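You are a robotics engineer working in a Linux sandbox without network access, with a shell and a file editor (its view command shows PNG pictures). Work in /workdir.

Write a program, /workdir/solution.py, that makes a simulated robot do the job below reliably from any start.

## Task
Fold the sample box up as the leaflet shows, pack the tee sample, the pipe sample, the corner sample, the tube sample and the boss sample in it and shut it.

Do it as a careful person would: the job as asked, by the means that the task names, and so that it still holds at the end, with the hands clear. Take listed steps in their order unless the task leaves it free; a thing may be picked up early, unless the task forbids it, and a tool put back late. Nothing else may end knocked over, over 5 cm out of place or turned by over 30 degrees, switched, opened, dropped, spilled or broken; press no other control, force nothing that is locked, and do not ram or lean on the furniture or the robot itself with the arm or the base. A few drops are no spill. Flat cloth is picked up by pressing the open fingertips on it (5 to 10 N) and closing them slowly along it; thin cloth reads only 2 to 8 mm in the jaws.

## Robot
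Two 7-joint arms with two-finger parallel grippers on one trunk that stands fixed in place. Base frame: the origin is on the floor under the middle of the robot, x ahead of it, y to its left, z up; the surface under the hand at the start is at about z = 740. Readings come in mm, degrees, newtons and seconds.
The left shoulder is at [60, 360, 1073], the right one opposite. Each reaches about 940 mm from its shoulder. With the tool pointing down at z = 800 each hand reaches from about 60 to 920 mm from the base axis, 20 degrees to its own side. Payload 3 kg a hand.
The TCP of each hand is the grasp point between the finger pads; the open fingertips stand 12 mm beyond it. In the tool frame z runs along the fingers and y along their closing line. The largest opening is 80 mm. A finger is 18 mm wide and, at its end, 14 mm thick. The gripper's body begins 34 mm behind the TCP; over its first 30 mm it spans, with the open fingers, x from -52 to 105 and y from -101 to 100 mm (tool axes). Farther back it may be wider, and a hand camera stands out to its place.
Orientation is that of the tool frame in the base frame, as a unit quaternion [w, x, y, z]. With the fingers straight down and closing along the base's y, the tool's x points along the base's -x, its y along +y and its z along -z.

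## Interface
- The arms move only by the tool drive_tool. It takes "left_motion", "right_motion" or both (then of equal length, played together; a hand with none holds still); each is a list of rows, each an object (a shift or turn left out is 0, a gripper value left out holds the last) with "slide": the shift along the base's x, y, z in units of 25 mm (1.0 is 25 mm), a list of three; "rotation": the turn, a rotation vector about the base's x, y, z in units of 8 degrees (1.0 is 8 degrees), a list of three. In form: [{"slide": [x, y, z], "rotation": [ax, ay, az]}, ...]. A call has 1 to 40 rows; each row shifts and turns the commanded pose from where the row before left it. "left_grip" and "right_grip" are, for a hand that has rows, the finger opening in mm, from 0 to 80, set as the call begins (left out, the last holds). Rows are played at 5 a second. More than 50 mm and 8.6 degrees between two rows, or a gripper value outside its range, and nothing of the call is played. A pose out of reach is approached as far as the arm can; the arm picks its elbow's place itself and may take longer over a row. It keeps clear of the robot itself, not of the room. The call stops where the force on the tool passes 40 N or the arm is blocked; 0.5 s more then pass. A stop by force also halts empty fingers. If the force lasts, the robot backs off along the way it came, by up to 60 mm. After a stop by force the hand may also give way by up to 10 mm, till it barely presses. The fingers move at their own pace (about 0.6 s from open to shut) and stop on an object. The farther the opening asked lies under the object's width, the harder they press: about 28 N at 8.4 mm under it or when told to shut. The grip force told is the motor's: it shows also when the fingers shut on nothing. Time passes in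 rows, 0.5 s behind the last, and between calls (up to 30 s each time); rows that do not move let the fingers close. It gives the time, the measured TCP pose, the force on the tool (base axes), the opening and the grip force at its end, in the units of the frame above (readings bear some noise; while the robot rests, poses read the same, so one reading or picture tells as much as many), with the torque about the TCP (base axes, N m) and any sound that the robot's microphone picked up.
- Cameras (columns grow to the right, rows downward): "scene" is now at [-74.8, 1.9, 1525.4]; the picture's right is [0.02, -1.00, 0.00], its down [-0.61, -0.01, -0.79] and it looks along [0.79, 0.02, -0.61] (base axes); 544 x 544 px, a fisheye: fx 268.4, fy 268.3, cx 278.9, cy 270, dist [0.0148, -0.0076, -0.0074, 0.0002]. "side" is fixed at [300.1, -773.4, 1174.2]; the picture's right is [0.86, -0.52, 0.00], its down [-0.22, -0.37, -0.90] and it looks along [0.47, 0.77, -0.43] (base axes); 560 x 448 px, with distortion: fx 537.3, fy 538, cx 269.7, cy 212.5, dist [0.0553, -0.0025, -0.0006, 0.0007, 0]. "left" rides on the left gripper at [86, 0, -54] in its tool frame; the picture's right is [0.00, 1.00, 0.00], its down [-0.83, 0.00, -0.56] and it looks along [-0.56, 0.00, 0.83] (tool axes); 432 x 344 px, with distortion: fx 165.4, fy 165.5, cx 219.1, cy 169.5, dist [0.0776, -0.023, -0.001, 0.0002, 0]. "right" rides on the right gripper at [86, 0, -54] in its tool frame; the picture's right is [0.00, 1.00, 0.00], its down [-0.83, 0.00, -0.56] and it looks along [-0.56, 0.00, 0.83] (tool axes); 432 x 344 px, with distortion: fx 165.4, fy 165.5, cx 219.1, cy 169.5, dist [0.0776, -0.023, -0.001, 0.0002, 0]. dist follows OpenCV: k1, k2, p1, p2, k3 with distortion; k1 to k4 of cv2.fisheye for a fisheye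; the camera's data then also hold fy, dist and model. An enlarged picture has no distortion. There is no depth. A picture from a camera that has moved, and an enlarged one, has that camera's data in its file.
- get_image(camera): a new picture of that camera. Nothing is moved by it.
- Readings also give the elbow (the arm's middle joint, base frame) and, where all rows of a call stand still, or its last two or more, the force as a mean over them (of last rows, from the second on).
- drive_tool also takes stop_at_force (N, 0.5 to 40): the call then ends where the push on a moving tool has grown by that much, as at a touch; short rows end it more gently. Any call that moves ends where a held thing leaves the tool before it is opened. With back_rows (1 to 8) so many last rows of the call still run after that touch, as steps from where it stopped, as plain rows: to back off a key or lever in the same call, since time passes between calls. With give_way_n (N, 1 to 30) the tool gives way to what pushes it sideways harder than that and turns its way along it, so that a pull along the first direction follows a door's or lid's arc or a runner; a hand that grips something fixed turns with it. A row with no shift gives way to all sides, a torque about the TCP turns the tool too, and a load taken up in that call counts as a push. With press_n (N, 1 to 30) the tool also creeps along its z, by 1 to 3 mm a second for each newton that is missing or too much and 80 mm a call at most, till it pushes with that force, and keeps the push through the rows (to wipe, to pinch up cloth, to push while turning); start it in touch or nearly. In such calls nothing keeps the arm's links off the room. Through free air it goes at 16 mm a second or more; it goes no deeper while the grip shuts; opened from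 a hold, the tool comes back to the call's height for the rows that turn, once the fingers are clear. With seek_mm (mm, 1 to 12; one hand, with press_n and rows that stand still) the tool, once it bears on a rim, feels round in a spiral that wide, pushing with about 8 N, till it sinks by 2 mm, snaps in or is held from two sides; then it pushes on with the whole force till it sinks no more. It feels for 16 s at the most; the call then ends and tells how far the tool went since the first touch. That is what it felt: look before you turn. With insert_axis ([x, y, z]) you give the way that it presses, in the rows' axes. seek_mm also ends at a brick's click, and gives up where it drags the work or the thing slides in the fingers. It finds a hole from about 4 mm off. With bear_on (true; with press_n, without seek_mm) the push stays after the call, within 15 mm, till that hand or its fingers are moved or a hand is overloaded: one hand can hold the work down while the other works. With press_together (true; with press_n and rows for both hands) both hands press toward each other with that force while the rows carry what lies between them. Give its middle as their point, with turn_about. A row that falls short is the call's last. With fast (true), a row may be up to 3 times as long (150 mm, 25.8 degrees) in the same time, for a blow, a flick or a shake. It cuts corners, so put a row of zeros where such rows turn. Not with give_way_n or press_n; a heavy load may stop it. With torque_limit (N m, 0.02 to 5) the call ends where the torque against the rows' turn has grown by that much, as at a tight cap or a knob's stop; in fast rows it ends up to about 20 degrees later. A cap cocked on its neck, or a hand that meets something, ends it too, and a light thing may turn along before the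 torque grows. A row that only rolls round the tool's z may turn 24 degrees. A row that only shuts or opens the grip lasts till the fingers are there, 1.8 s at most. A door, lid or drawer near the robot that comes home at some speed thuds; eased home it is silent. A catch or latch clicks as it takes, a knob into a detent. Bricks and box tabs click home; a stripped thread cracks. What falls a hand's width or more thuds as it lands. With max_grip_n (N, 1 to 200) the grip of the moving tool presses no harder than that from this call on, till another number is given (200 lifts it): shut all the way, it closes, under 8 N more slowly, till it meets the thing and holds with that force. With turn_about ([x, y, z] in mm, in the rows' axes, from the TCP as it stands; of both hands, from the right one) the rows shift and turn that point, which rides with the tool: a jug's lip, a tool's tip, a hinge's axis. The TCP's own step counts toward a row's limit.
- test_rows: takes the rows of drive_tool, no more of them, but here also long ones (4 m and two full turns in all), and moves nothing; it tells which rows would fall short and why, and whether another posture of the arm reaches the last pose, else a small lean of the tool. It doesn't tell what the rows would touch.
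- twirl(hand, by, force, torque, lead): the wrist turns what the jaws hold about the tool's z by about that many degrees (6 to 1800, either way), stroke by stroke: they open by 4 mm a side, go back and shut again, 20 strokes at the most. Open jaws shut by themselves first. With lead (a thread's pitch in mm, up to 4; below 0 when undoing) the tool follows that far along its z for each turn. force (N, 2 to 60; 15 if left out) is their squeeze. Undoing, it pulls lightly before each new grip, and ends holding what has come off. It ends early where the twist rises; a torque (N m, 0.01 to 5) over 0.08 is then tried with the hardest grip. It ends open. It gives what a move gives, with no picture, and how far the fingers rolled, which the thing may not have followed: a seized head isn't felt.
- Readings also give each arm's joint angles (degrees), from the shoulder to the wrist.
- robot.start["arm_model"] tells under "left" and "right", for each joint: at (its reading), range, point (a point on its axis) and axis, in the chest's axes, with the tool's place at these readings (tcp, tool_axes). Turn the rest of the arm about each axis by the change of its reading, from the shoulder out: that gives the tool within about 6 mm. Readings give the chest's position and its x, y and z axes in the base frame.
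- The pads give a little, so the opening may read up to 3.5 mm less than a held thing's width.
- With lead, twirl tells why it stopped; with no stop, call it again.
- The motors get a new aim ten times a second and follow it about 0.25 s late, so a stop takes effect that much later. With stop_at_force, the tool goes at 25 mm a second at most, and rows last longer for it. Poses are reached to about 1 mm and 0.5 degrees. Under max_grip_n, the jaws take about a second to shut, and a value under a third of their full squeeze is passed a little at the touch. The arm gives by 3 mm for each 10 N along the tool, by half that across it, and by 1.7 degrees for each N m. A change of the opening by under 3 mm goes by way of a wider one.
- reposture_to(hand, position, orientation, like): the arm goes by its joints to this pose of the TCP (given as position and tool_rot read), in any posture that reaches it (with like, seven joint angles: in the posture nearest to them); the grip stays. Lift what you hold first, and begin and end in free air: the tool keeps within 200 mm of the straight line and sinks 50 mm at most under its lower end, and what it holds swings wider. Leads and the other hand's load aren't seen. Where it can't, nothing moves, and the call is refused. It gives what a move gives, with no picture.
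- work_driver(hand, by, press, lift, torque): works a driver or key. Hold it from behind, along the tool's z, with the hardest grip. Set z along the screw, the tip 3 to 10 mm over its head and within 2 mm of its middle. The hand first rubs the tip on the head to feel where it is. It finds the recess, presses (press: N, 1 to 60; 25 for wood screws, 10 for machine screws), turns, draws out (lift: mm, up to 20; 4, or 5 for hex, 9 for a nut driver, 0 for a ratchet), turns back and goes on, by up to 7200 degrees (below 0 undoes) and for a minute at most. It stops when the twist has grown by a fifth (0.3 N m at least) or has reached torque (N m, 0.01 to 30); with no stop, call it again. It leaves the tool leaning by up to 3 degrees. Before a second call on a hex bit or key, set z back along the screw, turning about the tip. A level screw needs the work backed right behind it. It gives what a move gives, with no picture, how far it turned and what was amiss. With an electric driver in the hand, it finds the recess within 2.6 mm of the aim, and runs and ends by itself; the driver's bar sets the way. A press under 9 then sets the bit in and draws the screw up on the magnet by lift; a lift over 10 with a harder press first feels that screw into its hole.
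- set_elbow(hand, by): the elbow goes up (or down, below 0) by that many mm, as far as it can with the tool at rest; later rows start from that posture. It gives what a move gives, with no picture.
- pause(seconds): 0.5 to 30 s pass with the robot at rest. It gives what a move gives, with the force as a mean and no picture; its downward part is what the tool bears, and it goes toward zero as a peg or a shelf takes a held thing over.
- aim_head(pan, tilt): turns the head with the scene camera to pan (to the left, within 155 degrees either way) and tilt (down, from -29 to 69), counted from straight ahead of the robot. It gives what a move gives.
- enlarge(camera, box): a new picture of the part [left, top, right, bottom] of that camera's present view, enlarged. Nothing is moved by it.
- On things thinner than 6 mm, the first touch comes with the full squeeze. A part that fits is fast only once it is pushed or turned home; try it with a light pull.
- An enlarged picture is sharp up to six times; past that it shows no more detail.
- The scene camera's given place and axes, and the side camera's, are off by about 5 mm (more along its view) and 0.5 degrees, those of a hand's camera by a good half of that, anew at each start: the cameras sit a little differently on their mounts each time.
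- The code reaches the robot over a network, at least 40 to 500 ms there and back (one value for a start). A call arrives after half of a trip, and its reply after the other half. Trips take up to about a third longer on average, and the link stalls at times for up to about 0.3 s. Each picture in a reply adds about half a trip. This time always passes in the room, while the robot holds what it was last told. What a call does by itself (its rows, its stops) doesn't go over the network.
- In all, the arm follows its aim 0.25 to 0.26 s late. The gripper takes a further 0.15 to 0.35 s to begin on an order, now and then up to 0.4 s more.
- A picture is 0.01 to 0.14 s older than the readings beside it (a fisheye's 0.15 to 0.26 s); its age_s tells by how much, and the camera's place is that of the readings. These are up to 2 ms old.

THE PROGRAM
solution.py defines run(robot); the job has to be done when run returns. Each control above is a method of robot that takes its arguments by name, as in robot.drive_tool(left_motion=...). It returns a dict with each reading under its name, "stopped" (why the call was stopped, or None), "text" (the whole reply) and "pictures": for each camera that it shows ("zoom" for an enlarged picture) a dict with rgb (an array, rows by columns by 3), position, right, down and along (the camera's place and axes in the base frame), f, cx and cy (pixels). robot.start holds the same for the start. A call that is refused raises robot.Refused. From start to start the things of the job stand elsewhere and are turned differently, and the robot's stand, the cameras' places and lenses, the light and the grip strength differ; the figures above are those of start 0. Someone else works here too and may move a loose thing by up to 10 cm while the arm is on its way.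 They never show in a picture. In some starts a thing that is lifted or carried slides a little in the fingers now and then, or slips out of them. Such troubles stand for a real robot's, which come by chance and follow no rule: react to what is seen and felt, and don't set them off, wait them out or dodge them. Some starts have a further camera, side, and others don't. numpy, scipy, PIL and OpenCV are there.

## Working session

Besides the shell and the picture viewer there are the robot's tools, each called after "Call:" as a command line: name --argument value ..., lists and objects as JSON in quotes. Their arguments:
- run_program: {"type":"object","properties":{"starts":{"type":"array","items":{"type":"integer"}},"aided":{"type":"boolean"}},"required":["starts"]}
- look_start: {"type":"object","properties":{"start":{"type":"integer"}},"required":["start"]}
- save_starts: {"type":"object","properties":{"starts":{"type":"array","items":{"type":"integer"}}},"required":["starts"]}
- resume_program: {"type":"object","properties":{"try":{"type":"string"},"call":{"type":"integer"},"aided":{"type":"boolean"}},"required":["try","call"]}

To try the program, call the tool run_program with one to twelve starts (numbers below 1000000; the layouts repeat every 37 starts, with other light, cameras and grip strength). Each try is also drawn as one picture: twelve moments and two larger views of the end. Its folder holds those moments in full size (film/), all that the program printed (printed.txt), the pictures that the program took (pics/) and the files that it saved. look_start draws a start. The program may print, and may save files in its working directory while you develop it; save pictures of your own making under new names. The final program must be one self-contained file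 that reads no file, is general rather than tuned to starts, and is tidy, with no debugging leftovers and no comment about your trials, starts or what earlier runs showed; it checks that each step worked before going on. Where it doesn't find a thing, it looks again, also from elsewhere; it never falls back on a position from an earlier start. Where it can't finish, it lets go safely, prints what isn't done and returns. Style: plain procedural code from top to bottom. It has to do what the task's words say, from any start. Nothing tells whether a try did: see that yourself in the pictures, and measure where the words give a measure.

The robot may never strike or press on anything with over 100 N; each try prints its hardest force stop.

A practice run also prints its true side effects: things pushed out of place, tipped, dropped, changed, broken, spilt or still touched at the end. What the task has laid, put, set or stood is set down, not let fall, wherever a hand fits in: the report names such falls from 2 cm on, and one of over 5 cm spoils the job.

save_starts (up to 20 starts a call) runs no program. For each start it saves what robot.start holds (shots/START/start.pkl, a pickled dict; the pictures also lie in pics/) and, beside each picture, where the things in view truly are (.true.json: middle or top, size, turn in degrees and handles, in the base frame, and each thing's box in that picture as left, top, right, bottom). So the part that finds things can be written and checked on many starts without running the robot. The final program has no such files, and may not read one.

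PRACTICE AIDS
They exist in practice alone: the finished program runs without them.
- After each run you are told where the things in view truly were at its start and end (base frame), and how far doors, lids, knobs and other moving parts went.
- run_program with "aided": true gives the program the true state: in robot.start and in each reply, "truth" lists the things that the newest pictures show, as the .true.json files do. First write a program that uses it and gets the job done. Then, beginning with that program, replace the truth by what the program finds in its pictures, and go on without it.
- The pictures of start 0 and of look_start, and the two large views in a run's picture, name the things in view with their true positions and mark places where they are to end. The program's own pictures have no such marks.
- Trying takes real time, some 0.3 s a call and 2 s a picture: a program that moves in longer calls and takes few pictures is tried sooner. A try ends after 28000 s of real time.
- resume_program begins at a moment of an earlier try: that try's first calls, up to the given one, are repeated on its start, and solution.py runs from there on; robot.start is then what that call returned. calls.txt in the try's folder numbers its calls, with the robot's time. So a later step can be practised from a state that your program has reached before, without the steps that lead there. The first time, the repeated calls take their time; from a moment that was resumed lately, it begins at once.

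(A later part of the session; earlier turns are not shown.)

Call:
run_program --starts '[13,1,6,36]' --aided true

```text
start 13: the program ran to its end; ended at 327 s after 205 calls; force stops 0; side effects: none; picture: runs/069_start13/film.png
truly, at the start (base frame, mm): sample box middle [682.0, -104.0, 741.0], turned 173.0 degrees; tee sample middle [880.0, 72.0, 755.0], turned -157.0 degrees; sample box inside top [682.0, -105.0, 743.0], turned 173.0 degrees; pipe sample middle [562.0, 97.0, 755.0], turned -139.0 degrees; corner sample middle [676.0, 116.0, 755.0], turned -156.0 degrees; tube sample middle [753.0, 271.0, 755.0], turned 127.0 degrees; boss sample middle [873.0, 242.0, 754.0], turned 118.0 degrees; sample box right side middle [566.0, -89.0, 741.0], turned to 0.0 degrees (shut 90.0, open 0.0); sample box back wall middle [669.0, -210.0, 741.0], turned to -0.0 degrees (shut 90.0, open 0.0); sample box right back ear middle [553.0, -195.0, 741.0], turned to 0.0 degrees (shut 90.0, open 0.0); sample box front wall middle [696.0, 3.0, 741.0], turned to -0.0 degrees (shut 90.0, open 0.0); sample box right front ear middle [580.0, 17.0, 741.0], turned to -0.0 degrees (shut 90.0, open 0.0); sample box left side middle [799.0, -118.0, 741.0], turned to 0.0 degrees (shut 90.0, open 0.0); sample box wall top middle [699.0, 31.0, 741.0], turned to -0.0 degrees (shut 90.0, open 0.0); sample box left back ear middle [785.0, -224.0, 741.0], turned to 0.0 degrees (shut 90.0, open 0.0); sample box lid middle [657.0, -311.0, 741.0], turned to 0.0 degrees (shut 90.0, open 0.0)
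truly, at the end (base frame, mm): sample box middle [682.0, -104.0, 741.0], turned 173.0 degrees; tee sample middle [643.0, 274.0, 755.0], turned -173.0 degrees; sample box inside top [682.0, -105.0, 743.0], turned 173.0 degrees; pipe sample middle [549.0, 356.0, 755.0], turned -139.0 degrees; corner sample middle [552.0, 274.0, 755.0], turned -90.0 degrees; tube sample middle [753.0, 271.0, 755.0], turned 127.0 degrees; boss sample middle [800.0, 396.0, 754.0], turned 129.0 degrees; sample box inner wall middle [703.0, 60.0, 741.0], turned to -0.0 degrees (shut 90.0, open 0.0); sample box lid flap middle [645.0, -408.0, 741.0], turned to 0.0 degrees (shut 90.0, open 0.0); sample box right lid wing middle [550.0, -302.0, 741.0], turned to 0.0 degrees (shut 90.0, open 0.0); sample box wall top middle [699.0, 31.0, 741.0], turned to -0.0 degrees (shut 90.0, open 0.0); sample box right front ear middle [580.0, 17.0, 741.0], turned to -0.0 degrees (shut 90.0, open 0.0); sample box front wall middle [696.0, 3.0, 741.0], turned to -0.0 degrees (shut 90.0, open 0.0); sample box lid middle [657.0, -311.0, 741.0], turned to 0.0 degrees (shut 90.0, open 0.0)
truly, parts that move: sample box right side turns from 90 (shut) to 0 (open) degrees: 0 at the start, 0 to 0 on the way, 0 at the end; sample box back wall turns from 90 (shut) to 0 (open) degrees: -0 at the start, -0 to -0 on the way, -0 at the end; sample box right back ear turns from 90 (shut) to 0 (open) degrees: 0 at the start, 0 to 0 on the way, 0 at the end; sample box front wall turns from 90 (shut) to 0 (open) degrees: -0 at the start, -0 to -0 on the way, -0 at the end; sample box right front ear turns from 90 (shut) to 0 (open) degrees: -0 at the start, -0 to -0 on the way, -0 at the end; sample box left side turns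 from 90 (shut) to 0 (open) degrees: 0 at the start, 0 to 0 on the way, 0 at the end; sample box wall top turns from 90 (shut) to 0 (open) degrees: -0 at the start, -0 to -0 on the way, -0 at the end; sample box left back ear turns from 90 (shut) to 0 (open) degrees: 0 at the start, 0 to 0 on the way, 0 at the end

start 1: the program ran to its end; ended at 385 s after 215 calls; force stops 0; side effects: none; picture: runs/069_start1/film.png
truly, at the start (base frame, mm): sample box middle [530.0, -255.0, 741.0], turned -150.0 degrees; tee sample middle [543.0, 31.0, 755.0], turned 95.0 degrees; sample box inside top [530.0, -257.0, 743.0], turned -150.0 degrees; pipe sample middle [542.0, 239.0, 755.0], turned -90.0 degrees; corner sample middle [421.0, 83.0, 755.0], turned 9.0 degrees; tube sample middle [744.0, -72.0, 755.0], turned -19.0 degrees; boss sample middle [622.0, 95.0, 754.0], turned 119.0 degrees; sample box back wall middle [583.0, -348.0, 741.0], turned to -0.0 degrees (shut 90.0, open 0.0); sample box right back ear middle [481.0, -406.0, 741.0], turned to 0.0 degrees (shut 90.0, open 0.0); sample box lid middle [633.0, -437.0, 741.0], turned to 0.0 degrees (shut 90.0, open 0.0); sample box right side middle [428.0, -313.0, 741.0], turned to 0.0 degrees (shut 90.0, open 0.0); sample box right lid wing middle [542.0, -492.0, 741.0], turned to 0.0 degrees (shut 90.0, open 0.0); sample box left back ear middle [684.0, -290.0, 741.0], turned to 0.0 degrees (shut 90.0, open 0.0); sample box left lid wing middle [728.0, -387.0, 741.0], turned to 0.0 degrees (shut 90.0, open 0.0); sample box left side middle [631.0, -197.0, 741.0], turned to 0.0 degrees (shut 90.0, open 0.0); sample box lid flap middle [682.0, -521.0, 741.0], turned to 0.0 degrees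 (shut 90.0, open 0.0)
truly, at the end (base frame, mm): sample box middle [530.0, -255.0, 741.0], turned -150.0 degrees; tee sample middle [720.0, 37.0, 755.0], turned 90.0 degrees; sample box inside top [530.0, -257.0, 743.0], turned -150.0 degrees; pipe sample middle [542.0, 239.0, 755.0], turned -90.0 degrees; corner sample middle [710.0, 119.0, 755.0], turned 90.0 degrees; tube sample middle [671.0, -31.0, 755.0], turned -19.0 degrees; boss sample middle [670.0, 190.0, 754.0], turned 180.0 degrees; sample box right lid wing middle [542.0, -492.0, 741.0], turned to 0.0 degrees (shut 90.0, open 0.0); sample box right back ear middle [481.0, -406.0, 741.0], turned to 0.0 degrees (shut 90.0, open 0.0); sample box right side middle [428.0, -313.0, 741.0], turned to 0.0 degrees (shut 90.0, open 0.0); sample box lid middle [633.0, -437.0, 741.0], turned to 0.0 degrees (shut 90.0, open 0.0); sample box back wall middle [583.0, -348.0, 741.0], turned to -0.0 degrees (shut 90.0, open 0.0); sample box lid flap middle [682.0, -521.0, 741.0], turned to 0.0 degrees (shut 90.0, open 0.0); sample box right front ear middle [375.0, -220.0, 741.0], turned to -0.0 degrees (shut 90.0, open 0.0)
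truly, parts that move: sample box back wall turns from 90 (shut) to 0 (open) degrees: -0 at the start, -0 to -0 on the way, -0 at the end; sample box right back ear turns from 90 (shut) to 0 (open) degrees: 0 at the start, 0 to 0 on the way, 0 at the end; sample box lid turns from 90 (shut) to 0 (open) degrees: 0 at the start, 0 to 0 on the way, 0 at the end; sample box right side turns from 90 (shut) to 0 (open) degrees: 0 at the start, 0 to 0 on the way, 0 at the end; sample box right lid wing turns from 90 (shut) to 0 (open) degrees: 0 at the start, 0 to 0 on the way, 0 at the end; sample box left back ear turns from 90 (shut) to 0 (open) degrees: 0 at the start, 0 to 0 on the way, 0 at the end; sample box left lid wing turns from 90 (shut) to 0 (open) degrees: 0 at the start, 0 to 0 on the way, 0 at the end; sample box left side turns from 90 (shut) to 0 (open) degrees: 0 at the start, 0 to 0 on the way, 0 at the end

start 6: the program ran to its end; ended at 408 s after 212 calls; force stops 0; side effects: none; picture: runs/069_start6/film.png
truly, at the start (base frame, mm): sample box middle [601.0, -142.0, 741.0], turned -25.0 degrees; tee sample middle [468.0, 93.0, 755.0], turned 7.0 degrees; sample box inside top [602.0, -141.0, 743.0], turned -25.0 degrees; pipe sample middle [606.0, 371.0, 755.0], turned -121.0 degrees; corner sample middle [540.0, 196.0, 755.0], turned 118.0 degrees; tube sample middle [458.0, 171.0, 755.0], turned -4.0 degrees; boss sample middle [605.0, 212.0, 754.0], turned -172.0 degrees; sample box left side middle [495.0, -93.0, 741.0], turned to 0.0 degrees (shut 90.0, open 0.0); sample box left back ear middle [541.0, 4.0, 741.0], turned to 0.0 degrees (shut 90.0, open 0.0); sample box left front ear middle [450.0, -190.0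, 741.0], turned to -0.0 degrees (shut 90.0, open 0.0); sample box back wall middle [647.0, -45.0, 741.0], turned to 0.0 degrees (shut 90.0, open 0.0); sample box front wall middle [556.0, -240.0, 741.0], turned to 0.0 degrees (shut 90.0, open 0.0); sample box wall top middle [544.0, -266.0, 741.0], turned to -0.0 degrees (shut 90.0, open 0.0); sample box inner wall middle [531.0, -291.0, 741.0], turned to -0.0 degrees (shut 90.0, open 0.0); sample box left lid wing middle [595.0, 95.0, 741.0], turned to 0.0 degrees (shut 90.0, open 0.0); sample box right side middle [708.0, -192.0, 741.0], turned to 0.0 degrees (shut 90.0, open 0.0)
truly, at the end (base frame, mm): sample box middle [601.0, -142.0, 741.0], turned -25.0 degrees; tee sample middle [661.0, 276.0, 755.0], turned 90.0 degrees; sample box inside top [602.0, -141.0, 743.0], turned -25.0 degrees; pipe sample middle [606.0, 371.0, 755.0], turned -121.0 degrees; corner sample middle [475.0, 271.0, 755.0], turned 90.0 degrees; tube sample middle [781.0, 220.0, 755.0], turned 89.0 degrees; boss sample middle [552.0, 272.0, 754.0], turned 179.0 degrees; sample box lid flap middle [732.0, 135.0, 741.0], turned to 0.0 degrees (shut 90.0, open 0.0); sample box left lid wing middle [595.0, 95.0, 741.0], turned to 0.0 degrees (shut 90.0, open 0.0); sample box lid middle [690.0, 47.0, 741.0], turned to 0.0 degrees (shut 90.0, open 0.0); sample box inner wall middle [531.0, -291.0, 741.0], turned to -0.0 degrees (shut 90.0, open 0.0); sample box wall top middle [544.0, -266.0, 741.0], turned to -0.0 degrees (shut 90.0, open 0.0); sample box left back ear middle [541.0, 4.0, 741.0], turned to 0.0 degrees (shut 90.0, open 0.0); sample box front wall middle [556.0, -240.0, 741.0], turned to 0.0 degrees (shut 90.0, open 0.0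); sample box right lid wing middle [788.0, 5.0, 741.0], turned to 0.0 degrees (shut 90.0, open 0.0)
truly, parts that move: sample box left side turns from 90 (shut) to 0 (open) degrees: 0 at the start, 0 to 0 on the way, 0 at the end; sample box left back ear turns from 90 (shut) to 0 (open) degrees: 0 at the start, 0 to 0 on the way, 0 at the end; sample box left front ear turns from 90 (shut) to 0 (open) degrees: -0 at the start, -0 to -0 on the way, -0 at the end; sample box back wall turns from 90 (shut) to 0 (open) degrees: 0 at the start, 0 to 0 on the way, 0 at the end; sample box front wall turns from 90 (shut) to 0 (open) degrees: 0 at the start, 0 to 0 on the way, 0 at the end; sample box wall top turns from 90 (shut) to 0 (open) degrees: -0 at the start, -0 to -0 on the way, -0 at the end; sample box inner wall turns from 90 (shut) to 0 (open) degrees: -0 at the start, -0 to -0 on the way, -0 at the end; sample box left lid wing turns from 90 (shut) to 0 (open) degrees: 0 at the start, 0 to 0 on the way, 0 at the end

start 36: the program ran to its end; ended at 299 s after 189 calls; force stops 0; side effects: none; picture: runs/069_start36/film.png
truly, at the start (base frame, mm): sample box middle [698.0, -105.0, 741.0], turned 174.0 degrees; tee sample middle [646.0, 120.0, 755.0], turned 71.0 degrees; sample box inside top [698.0, -106.0, 743.0], turned 174.0 degrees; pipe sample middle [660.0, 238.0, 755.0], turned 118.0 degrees; corner sample middle [589.0, 200.0, 755.0], turned -128.0 degrees; tube sample middle [652.0, 307.0, 755.0], turned -30.0 degrees; boss sample middle [738.0, 118.0, 754.0], turned -27.0 degrees; sample box right back ear middle [571.0, -199.0, 741.0], turned to 0.0 degrees (shut 90.0, open 0.0); sample box right side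 middle [581.0, -93.0, 741.0], turned to 0.0 degrees (shut 90.0, open 0.0); sample box right lid wing middle [571.0, -306.0, 741.0], turned to 0.0 degrees (shut 90.0, open 0.0); sample box back wall middle [687.0, -211.0, 741.0], turned to -0.0 degrees (shut 90.0, open 0.0); sample box right front ear middle [592.0, 14.0, 741.0], turned to -0.0 degrees (shut 90.0, open 0.0); sample box lid middle [677.0, -313.0, 741.0], turned to 0.0 degrees (shut 90.0, open 0.0); sample box front wall middle [709.0, 2.0, 741.0], turned to -0.0 degrees (shut 90.0, open 0.0); sample box wall top middle [711.0, 31.0, 741.0], turned to -0.0 degrees (shut 90.0, open 0.0); sample box lid flap middle [667.0, -410.0, 741.0], turned to 0.0 degrees (shut 90.0, open 0.0)
truly, at the end (base frame, mm): sample box middle [698.0, -105.0, 741.0], turned 174.0 degrees; tee sample middle [749.0, 348.0, 755.0], turned 90.0 degrees; sample box inside top [698.0, -106.0, 743.0], turned 174.0 degrees; pipe sample middle [562.0, 347.0, 755.0], turned 109.0 degrees; corner sample middle [757.0, 271.0, 755.0], turned -90.0 degrees; tube sample middle [652.0, 307.0, 755.0], turned -30.0 degrees; boss sample middle [551.0, 271.0, 754.0], turned 0.0 degrees; sample box inner wall middle [714.0, 59.0, 741.0], turned to -0.0 degrees (shut 90.0, open 0.0); sample box right lid wing middle [571.0, -306.0, 741.0], turned to 0.0 degrees (shut 90.0, open 0.0); sample box wall top middle [711.0, 31.0, 741.0], turned to -0.0 degrees (shut 90.0, open 0.0); sample box lid flap middle [667.0, -410.0, 741.0], turned to 0.0 degrees (shut 90.0, open 0.0); sample box right front ear middle [592.0, 14.0, 741.0], turned to -0.0 degrees (shut 90.0, open 0.0); sample box front wall middle [709.0, 2.0, 741.0], turned to -0.0 degrees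 (shut 90.0, open 0.0)
truly, parts that move: sample box right back ear turns from 90 (shut) to 0 (open) degrees: 0 at the start, 0 to 0 on the way, 0 at the end; sample box right side turns from 90 (shut) to 0 (open) degrees: 0 at the start, 0 to 0 on the way, 0 at the end; sample box right lid wing turns from 90 (shut) to 0 (open) degrees: 0 at the start, 0 to 0 on the way, 0 at the end; sample box back wall turns from 90 (shut) to 0 (open) degrees: -0 at the start, -0 to -0 on the way, -0 at the end; sample box right front ear turns from 90 (shut) to 0 (open) degrees: -0 at the start, -0 to -0 on the way, -0 at the end; sample box lid turns from 90 (shut) to 0 (open) degrees: 0 at the start, 0 to 0 on the way, 0 at the end; sample box front wall turns from 90 (shut) to 0 (open) degrees: -0 at the start, -0 to -0 on the way, -0 at the end; sample box wall top turns from 90 (shut) to 0 (open) degrees: -0 at the start, -0 to -0 on the way, -0 at the end
```

```bash
cd /workdir; for s in 13 1 6 36; do echo == $s; grep -v 'repost\|drive_tool\|inspect .* is' runs/069_start$s/log.txt | sed 's/\[[ 0-9.-]*\]e/ /g; s/  */ /g' | cut -c1-120 | grep -v edge | head -22; done
```

```text
== 13
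## finding the blank call 1 t=1
 [15] box [ 684. -104. -7.] err [ 1.6 -0.2 -0. ] 0.00 
## making room call 15 t=30
 [20] scan tee 7 boss 10 tube 4 corner 5 pipe 16 5
 [38] scan corner 312 corner 335 pipe 261 pipe 163 pipe 115 5
 !! inspect [41]: Trouble no sample lies there
making room: no sample lies there
 [49] scan corner 283 corner 251 corner 208 corner 145 corner 5 5
 !! inspect [52]: Trouble no sample lies there
making room: no sample lies there
 [60] scan corner 217 corner 195 corner 147 corner 5 pipe 18 5
 !! inspect [63]: Trouble no sample lies there
making room: no sample lies there
 [71] scan boss 10 tube 4 corner 5 tee 4 pipe 16 5
 [89] scan corner 311 corner 271 corner 226 corner 5 pipe 14 5
 [107] scan pipe 356 pipe 365 pipe 263 pipe 165 pipe 117 5
 !! inspect [110]: Trouble no sample lies there
making room: no sample lies there
 [118] scan pipe 333 pipe 314 pipe 281 pipe 225 pipe 18 5
 [139] scan tube 397 tube 350 tube 308 tube 262 tee 6 5
 !! inspect [142]: Trouble no sample lies there
making room: no sample lies there
== 1
## finding the blank call 1 t=2
 [15] box [ 530. -256. 30.] err [-0.1 -0.8 -0.3] 0.00 
## making room call 15 t=33
 [20] scan tube 5 boss 12 tee 11 pipe 3 corner 11 5
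 [38] scan tee 246 tee 152 tee 197 tee 102 tee 55 5
 !! inspect [44]: Trouble no sample lies there
making room: no sample lies there
 [52] scan tube 2 tee 279 tee 231 tee 184 tee 136 5
 !! inspect [58]: Trouble no sample lies there
making room: no sample lies there
 [66] scan tube 2 boss 10 corner 209 tee 11 corner 11 5
 [84] scan tube 367 tube 165 tube 122 tube 211 boss 98 5
 !! inspect [87]: Trouble no sample lies there
making room: no sample lies there
 [95] scan corner 241 corner 189 corner 210 corner 154 corner 137 5
 !! inspect [98]: Trouble no sample lies there
making room: no sample lies there
 [106] scan tube 2 corner 277 corner 235 corner 166 corner 189 5
 !! inspect [112]: Trouble no sample lies there
making room: no sample lies there
 [120] scan tube 2 tee 14 boss 10 corner 206 corner 11 5
 [138] scan tube 367 tube 342 tube 158 tube 116 boss 106 5
== 6
## finding the blank call 1 t=1
 [15] box [ 600. -144. 155.] err [-0.5 -1.8 -0.2] 0.00 
## making room call 15 t=35
 [20] scan tee 422 boss 6 corner 8 tee 3 tube 9 5
 !! inspect [23]: Trouble no sample lies there
making room: no sample lies there
 [30] scan tee 422 boss 6 corner 8 tee 5 tube 8 5
 [48] scan corner 306 tee 271 tee 201 tee 142 tee 108 5
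 !! inspect [51]: Trouble no sample lies there
making room: no sample lies there
 [59] scan tee 261 tee 215 tee 144 tee 95 tube 8 5
 !! inspect [62]: Trouble no sample lies there
making room: no sample lies there
 [70] scan tee 423 corner 8 boss 4 tee 5 tube 6 5
 [88] scan tube 212 tee 263 tee 175 tee 128 tee 95 5
 !! inspect [91]: Trouble no sample lies there
making room: no sample lies there
 [99] scan tee 422 tube 2 corner 8 boss 4 tee 3 5
 [117] scan tube 296 tube 257 tee 300 tee 261 tee 114 5
 !! inspect [120]: Trouble no sample lies there
making room: no sample lies there
 [128] scan tube 213 tee 261 tee 195 tee 150 tee 111 5
== 36
## finding the blank call 1 t=1
 [16] box [ 698. -103. -6.] err [-0.4 2. 0.4] 0.00 
## making room call 16 t=32
 [21] scan boss 9 tee 10 pipe 2 tube 3 corner 6 5
 [40] scan tee 344 tee 291 tee 251 tee 170 tube 1 5
 !! inspect [43]: Trouble no sample lies there
making room: no sample lies there
 [51] scan tee 270 tee 237 tee 205 pipe 0 tube 3 5
 !! inspect [54]: Trouble no sample lies there
making room: no sample lies there
 [62] scan tee 12 pipe 2 tube 1 corner 6 boss 9 5
 [80] scan tee 333 tee 351 tee 322 tee 197 tee 158 5
 !! inspect [83]: Trouble no sample lies there
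making room: no sample lies there
 [91] scan tee 339 tee 283 tee 256 tee 221 tee 173 5
 !! inspect [94]: Trouble no sample lies there
making room: no sample lies there
 [102] scan tee 244 tee 213 corner 8 tee 12 tube 1 5
 !! inspect [105]: Trouble no sample lies there
making room: no sample lies there
 [114] scan corner 7 tee 10 pipe 2 tube 1 boss 9 5
 [132] scan tee 237 tee 207 corner 9 tee 12 tube 1 5
```

```bash
cd /workdir && wc -l src/*.py && cat src/50_look.py
```

```text
  102 src/10_model.py
  163 src/20_vision.py
   55 src/30_samples.py
  175 src/40_motion.py
   85 src/50_look.py
  357 src/60_fold.py
  171 src/70_pack.py
   76 src/90_main.py
 1184 total

# ---------------------------------------------------------------- looking

def picture(camera):
    return with_colours(remounted(S.robot.get_image(camera=camera)['pictures'][camera], S.mount[camera]))


def close_up(camera, whole, points):
    """An enlarged picture of the part of a camera's view that holds these points."""
    uv = np.clip(project(whole, points), 0, whole['rgb'].shape[1::-1])
    reply = S.robot.enlarge(camera=camera, box=[int(v) for v in (*uv.min(axis=0), *uv.max(axis=0))])
    return with_colours(remounted(reply['pictures']['zoom'], S.mount[camera]))


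def overview():
    """The bench as the head sees it, with the hands out of the way."""
    side = np.array([390, 550, BENCH + 260, 90, 0, 0.0])
    move({'left': way_to('left', side, 78), 'right': way_to('right', side * [1, -1, 1, 3, 1, 1], 78)})
    for hand in S.aim:
        untwist(hand)
    return picture('scene')


def look_from(point, heading=270.0, height=165.0):
    travel('right', np.array([*point, BENCH + height, heading, 0, 0]), hold=1)
    return picture('right')


def search(scene, yaws):
    """Searches the bench for the box in the head's picture and, failing that, from the raised right hand."""
    pose = search_box(scene, S.folds, S.box[:2], yaws)
    if pose is None:
        pose = search_box(look_from((520, -150), 180, 300), S.folds, S.box[:2], yaws)
    if pose is None:
        raise Trouble('the box is not to be seen')
    return pose


def survey():
    """Finds the blank and the bench's edge, and where the right hand's camera sits on its mount."""
    scene = overview()
    seen_from_head = pose = fit([scene], search(scene, np.arange(0, 360, 4)), S.folds)[0]
    edges = bench_edge(scene, np.arange(200, 700, 4.0), np.arange(-450, 250, 10.0))
    if len(edges) < 10:
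        raise Trouble('the edge of the bench is not to be seen')
    S.edge = np.median(edges)
    middle = pose[:2] + turn((0, -65), pose[2])
    pics = [look_from(middle + turn((aside, 0), heading), heading, height)
            for heading, aside, height in ((270, 90, 165), (270, -70, 165), (190, 20, 130), (125, 40, 165))]
    pose, _, error, share = fit(pics, pose, S.folds, calibrate=True)
    if share < 0.5:
        raise Trouble('the blank is not seen well')
    S.mount['right'] = S.mount['right'] + error
    head_error = np.array([*(seen_from_head - pose)[:2], 0])
    S.mount['scene'][:3] -= [head_error @ scene[axis] for axis in ('right', 'down', 'along')]
    S.box = S.frame = pose
    pic = look_from((S.edge + 70, pose[1] - 30))
    edges = bench_edge(pic, S.edge + np.arange(-40, 40, 1.0), pose[1] + np.arange(-170, 330, 4.0))
    S.edge = np.median(edges) if len(edges) > 10 else S.edge - head_error[0] + 12
    S.surveyed = True


def locate(*loose):
    """Measures the box's pose and the loose folds from two places with the right hand's camera."""
    for attempt in range(3):
        behind = turn((0, -101), wrap(S.box[2], 0, 180)) + [0, 86]  # puts the camera over the box's middle line
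        points = [S.box[:2] + turn((0, y), S.box[2]) + behind for y in (-210, 0)]
        points = sorted(np.clip(points, [400, -520], [760, 300]), key=lambda point: point[1])
        if S.aim['left'][1] < points[1][1] + 275:
            if S.aim['right'][1] > S.aim['left'][1] - 260:
                park('right', min(S.box[1], S.aim['left'][1]) - 330)
            park('left', points[1][1] + 345)
        pics = [look_from(point, height=165 + 25 * attempt) for point in points]
        pose, folds = S.box, dict(S.folds)
        for _ in range(2):
            for name in loose:
                angles = (0, 20, 40, 90) if name.endswith('ear') else range(0, 111, 10)
                folds[name] = min(angles, key=lambda angle: mismatch(pics, pose, {**folds, name: angle}))
            upright = [name for name in folds if folds[name] and name.endswith(('side', 'wing', 'flap'))]
            pose, folds, _, share = fit(pics, pose, folds, upright)
        if share > 0.5 and mismatch(pics, pose, folds, 0) < 0.04:
            S.box, S.frame, S.folds = pose, pose, folds
            return pics[1]
        S.box = search(overview(), S.box[2] + np.arange(-120, 121, 4))
    raise Trouble('the box does not look as it should')
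```

```bash
cd /workdir && cat src/30_samples.py && cat dev/d10.py && ls runs/069_start13 | head -80
```

```text
# ---------------------------------------------------------------- seeing the samples

def disc(pixels):
    return cv2.getStructuringElement(cv2.MORPH_ELLIPSE, (pixels, pixels))


def find_samples(pic, xs, ys, pose, folds):
    """The middles of sample-sized things outside the box, the plainest first, on a grid of 2 mm."""
    known = from_above(pic, np.maximum(pic['bench'], silhouette(pic, pose, folds)), xs, ys, 15)
    large = cv2.morphologyEx((known < 0.5).astype(np.uint8), cv2.MORPH_OPEN, disc(41))
    tray = [(x, y, z) for x in (-95, 95) for y in (-83, 83) for z in (0, 55 * (folds.get('front', 0) > 60))]
    outside = 1 - fill(pic['card'].shape, [project(pic, in_base(pose, tray))])
    small = from_above(pic, pic['other'] * outside, xs, ys, 15) * (1 - cv2.dilate(large, disc(5)))
    score, found = cv2.GaussianBlur(small, (0, 0), 7) * (cv2.blur(known, (61, 61)) > 0.55), []
    while score.max() > 0.4:
        i, j = np.unravel_index(score.argmax(), score.shape)
        found.append(np.array([xs[i], ys[j]]))
        cv2.circle(score, (int(j), int(i)), 24, 0, -1)
    return found


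def describe_sample(pic, point):
    """The kind, middle, heading of the long side and breadth of the sample seen straight down near a point.

    The corner's heading is such that its upright leg is on the left.
    """
    steps = np.arange(-60, 60, 0.5)
    r, g, b = from_above(pic, cv2.GaussianBlur(pic['rgb'].astype(np.float32), (0, 0), 1.2),
                         point[0] + steps, point[1] + steps, 5).transpose(2, 0, 1)
    total = r + g + b + 10
    green, card = (g - r) / total, from_above(pic, pic['card'], point[0] + steps, point[1] + steps, 5)
    card = cv2.dilate(cv2.morphologyEx(card, cv2.MORPH_OPEN, disc(35)), disc(9))
    mask = (green < 0.5 * np.median(green[green > 0.04] if (green > 0.04).any() else 0.1)) & (card < 0.5)
    mask = cv2.morphologyEx(mask.astype(np.uint8), cv2.MORPH_OPEN, disc(5))
    hulls = [cv2.convexHull(c) for c in cv2.findContours(mask, cv2.RETR_EXTERNAL, cv2.CHAIN_APPROX_NONE)[0]]
    hulls = [hull for hull in hulls if 600 < cv2.contourArea(hull) / 4 < 3400]
    if not hulls:
        raise Trouble('no sample lies there')
    hull = min(hulls, key=lambda hull: np.linalg.norm(hull.mean(axis=0) - 120))
    centre, sides, angle = cv2.minAreaRect(hull[..., ::-1].copy())
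    heading, breadth = angle + 90 * (sides[1] > sides[0]), min(sides) / 2
    inside = cv2.fillConvexPoly(np.zeros_like(mask), hull, 1) > 0
    r, g, b = (colour / np.median(colour[inside & (mask > 0)]) for colour in (r, g, b))
    stickers = {'tee': np.minimum(r, g) - b, 'corner': b - np.maximum(r, g), 'tube': g - np.maximum(r, b)}
    stickers = {kind: np.argwhere(inside & (excess > 0.15 * np.maximum(g, 1))) for kind, excess in stickers.items()}
    kind = max(stickers, key=lambda kind: len(stickers[kind]))
    if max(sides) < 1.15 * min(sides):
        kind = 'pipe' if cv2.contourArea(hull) < 0.87 * sides[0] * sides[1] else 'boss'
    elif len(stickers[kind]) < 80:
        kind = 'unknown'
    elif kind == 'corner' and (stickers[kind].mean(axis=0) - centre) @ turn((0, 1), heading) > 0:
        heading += 180
    return kind, point + np.array(centre) / 2 - 60, heading, breadth
_run, _until = run, until
def after_scan(r):
    T = {k[:-7]: np.array(v['centre'][:2]) for k, v in D.last.items() if k.endswith(' sample')}
    near = [min(T, key=lambda k: np.linalg.norm(T[k] - p)) for p in S.loose] if T else []
    print(f'   [{D.calls}] scan', ' '.join(f'{k}{p.round()}e{np.linalg.norm(T[k] - p):.0f}' for k, p in zip(near, S.loose)), len(S.loose))
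def after_inspect(r, h, p):
    T = {k[:-7]: v for k, v in D.last.items() if k.endswith(' sample')}
    if not T: return print(f'   [{D.calls}] inspect', r)
    k = min(T, key=lambda k: np.linalg.norm(T[k]['centre'][:2] - r[1]))
    print(f"   [{D.calls}] inspect {r[0]} is {k} err {r[1] - T[k]['centre'][:2]} {wrap(r[2] - T[k]['yaw'], 0, {'corner': 360, 'boss': 90, 'pipe': 1e-3}.get(k, 180)):.0f} tilt {T[k].get('tilt')}")
traced('locate', after_locate); traced('scan', after_scan); traced('inspect', after_inspect)
traced('survey', lambda r: (after_locate(r), print('   edge', S.edge, S.mount)))
traced('all_packed', lambda r: print(f'   [{D.calls}] packed {S.packed} area {S.area:.0f}'))
traced('lid_shut', lambda r: print(f'   [{D.calls}] shut {r} {believed()} || {true_folds()}'))
def until(done, act, what, tries=4):
    global RESUME
    if RESUME:
        if RESUME['what'] != what: return
        vars(S).update(RESUME['state']); D.calls += RESUME['calls']; RESUME = None
    pickle.dump(dict(what=what, calls=D.calls, state={k: v for k, v in state().items() if k not in ('room', 'inside')}), open(f'at_{D.calls:04d}.pkl', 'wb'))
    print(f'## {what} call {D.calls} t={D.t:.0f}')
    if what == STOP: raise Trouble('dev stop')
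    _until(done, act, what, tries)
def run(robot):
    spy = Spy(robot)
    if RESUME: spy.aim_head = lambda **kw: robot.start
    try: _run(spy)
    except Exception: print(traceback.format_exc()[-900:])
    print(f't={D.t:.0f}')
    spy.get_image(camera='left')
STOP = None; RESUME = None
TRACE = set()
_fs, _sb = find_samples, search_box
def is_head(pic): return pic['position'][2] > 1400
def find_samples(pic, *a): return [] if is_head(pic) else _fs(pic, *a)
def search_box(pic, *a): return None if is_head(pic) else _sb(pic, *a)
at_0001.pkl
at_0015.pkl
calls.txt
film
film.png
log.txt
p0003_scene.pkl
p0003_scene.png
p0005_right.pkl
p0005_right.png
p0007_right.pkl
p0007_right.png
p0009_right.pkl
p0009_right.png
p0011_right.pkl
p0011_right.png
p0013_right.pkl
p0013_right.png
p0015_right.pkl
p0015_right.png
p0017_scene.pkl
p0017_scene.png
p0018_scenez.pkl
p0018_scenez.png
p0020_left.pkl
p0020_left.png
p0022_left.pkl
p0022_left.png
p0023_leftz.pkl
p0023_leftz.png
p0035_scene.pkl
p0035_scene.png
p0036_scenez.pkl
p0036_scenez.png
p0038_left.pkl
p0038_left.png
p0040_right.pkl
p0040_right.png
p0041_rightz.pkl
p0041_rightz.png
p0046_scene.pkl
p0046_scene.png
p0047_scenez.pkl
p0047_scenez.png
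p0049_left.pkl
p0049_left.png
p0051_right.pkl
p0051_right.png
p0052_rightz.pkl
p0052_rightz.png
p0057_scene.pkl
p0057_scene.png
p0058_scenez.pkl
p0058_scenez.png
p0060_left.pkl
p0060_left.png
p0062_left.pkl
p0062_left.png
p0063_leftz.pkl
p0063_leftz.png
p0068_scene.pkl
p0068_scene.png
p0069_scenez.pkl
p0069_scenez.png
p0071_left.pkl
p0071_left.png
p0073_left.pkl
p0073_left.png
p0074_leftz.pkl
p0074_leftz.png
p0086_scene.pkl
p0086_scene.png
p0087_scenez.pkl
p0087_scenez.png
p0089_left.pkl
p0089_left.png
p0091_left.pkl
p0091_left.png
p0092_leftz.pkl
p0092_leftz.png
```

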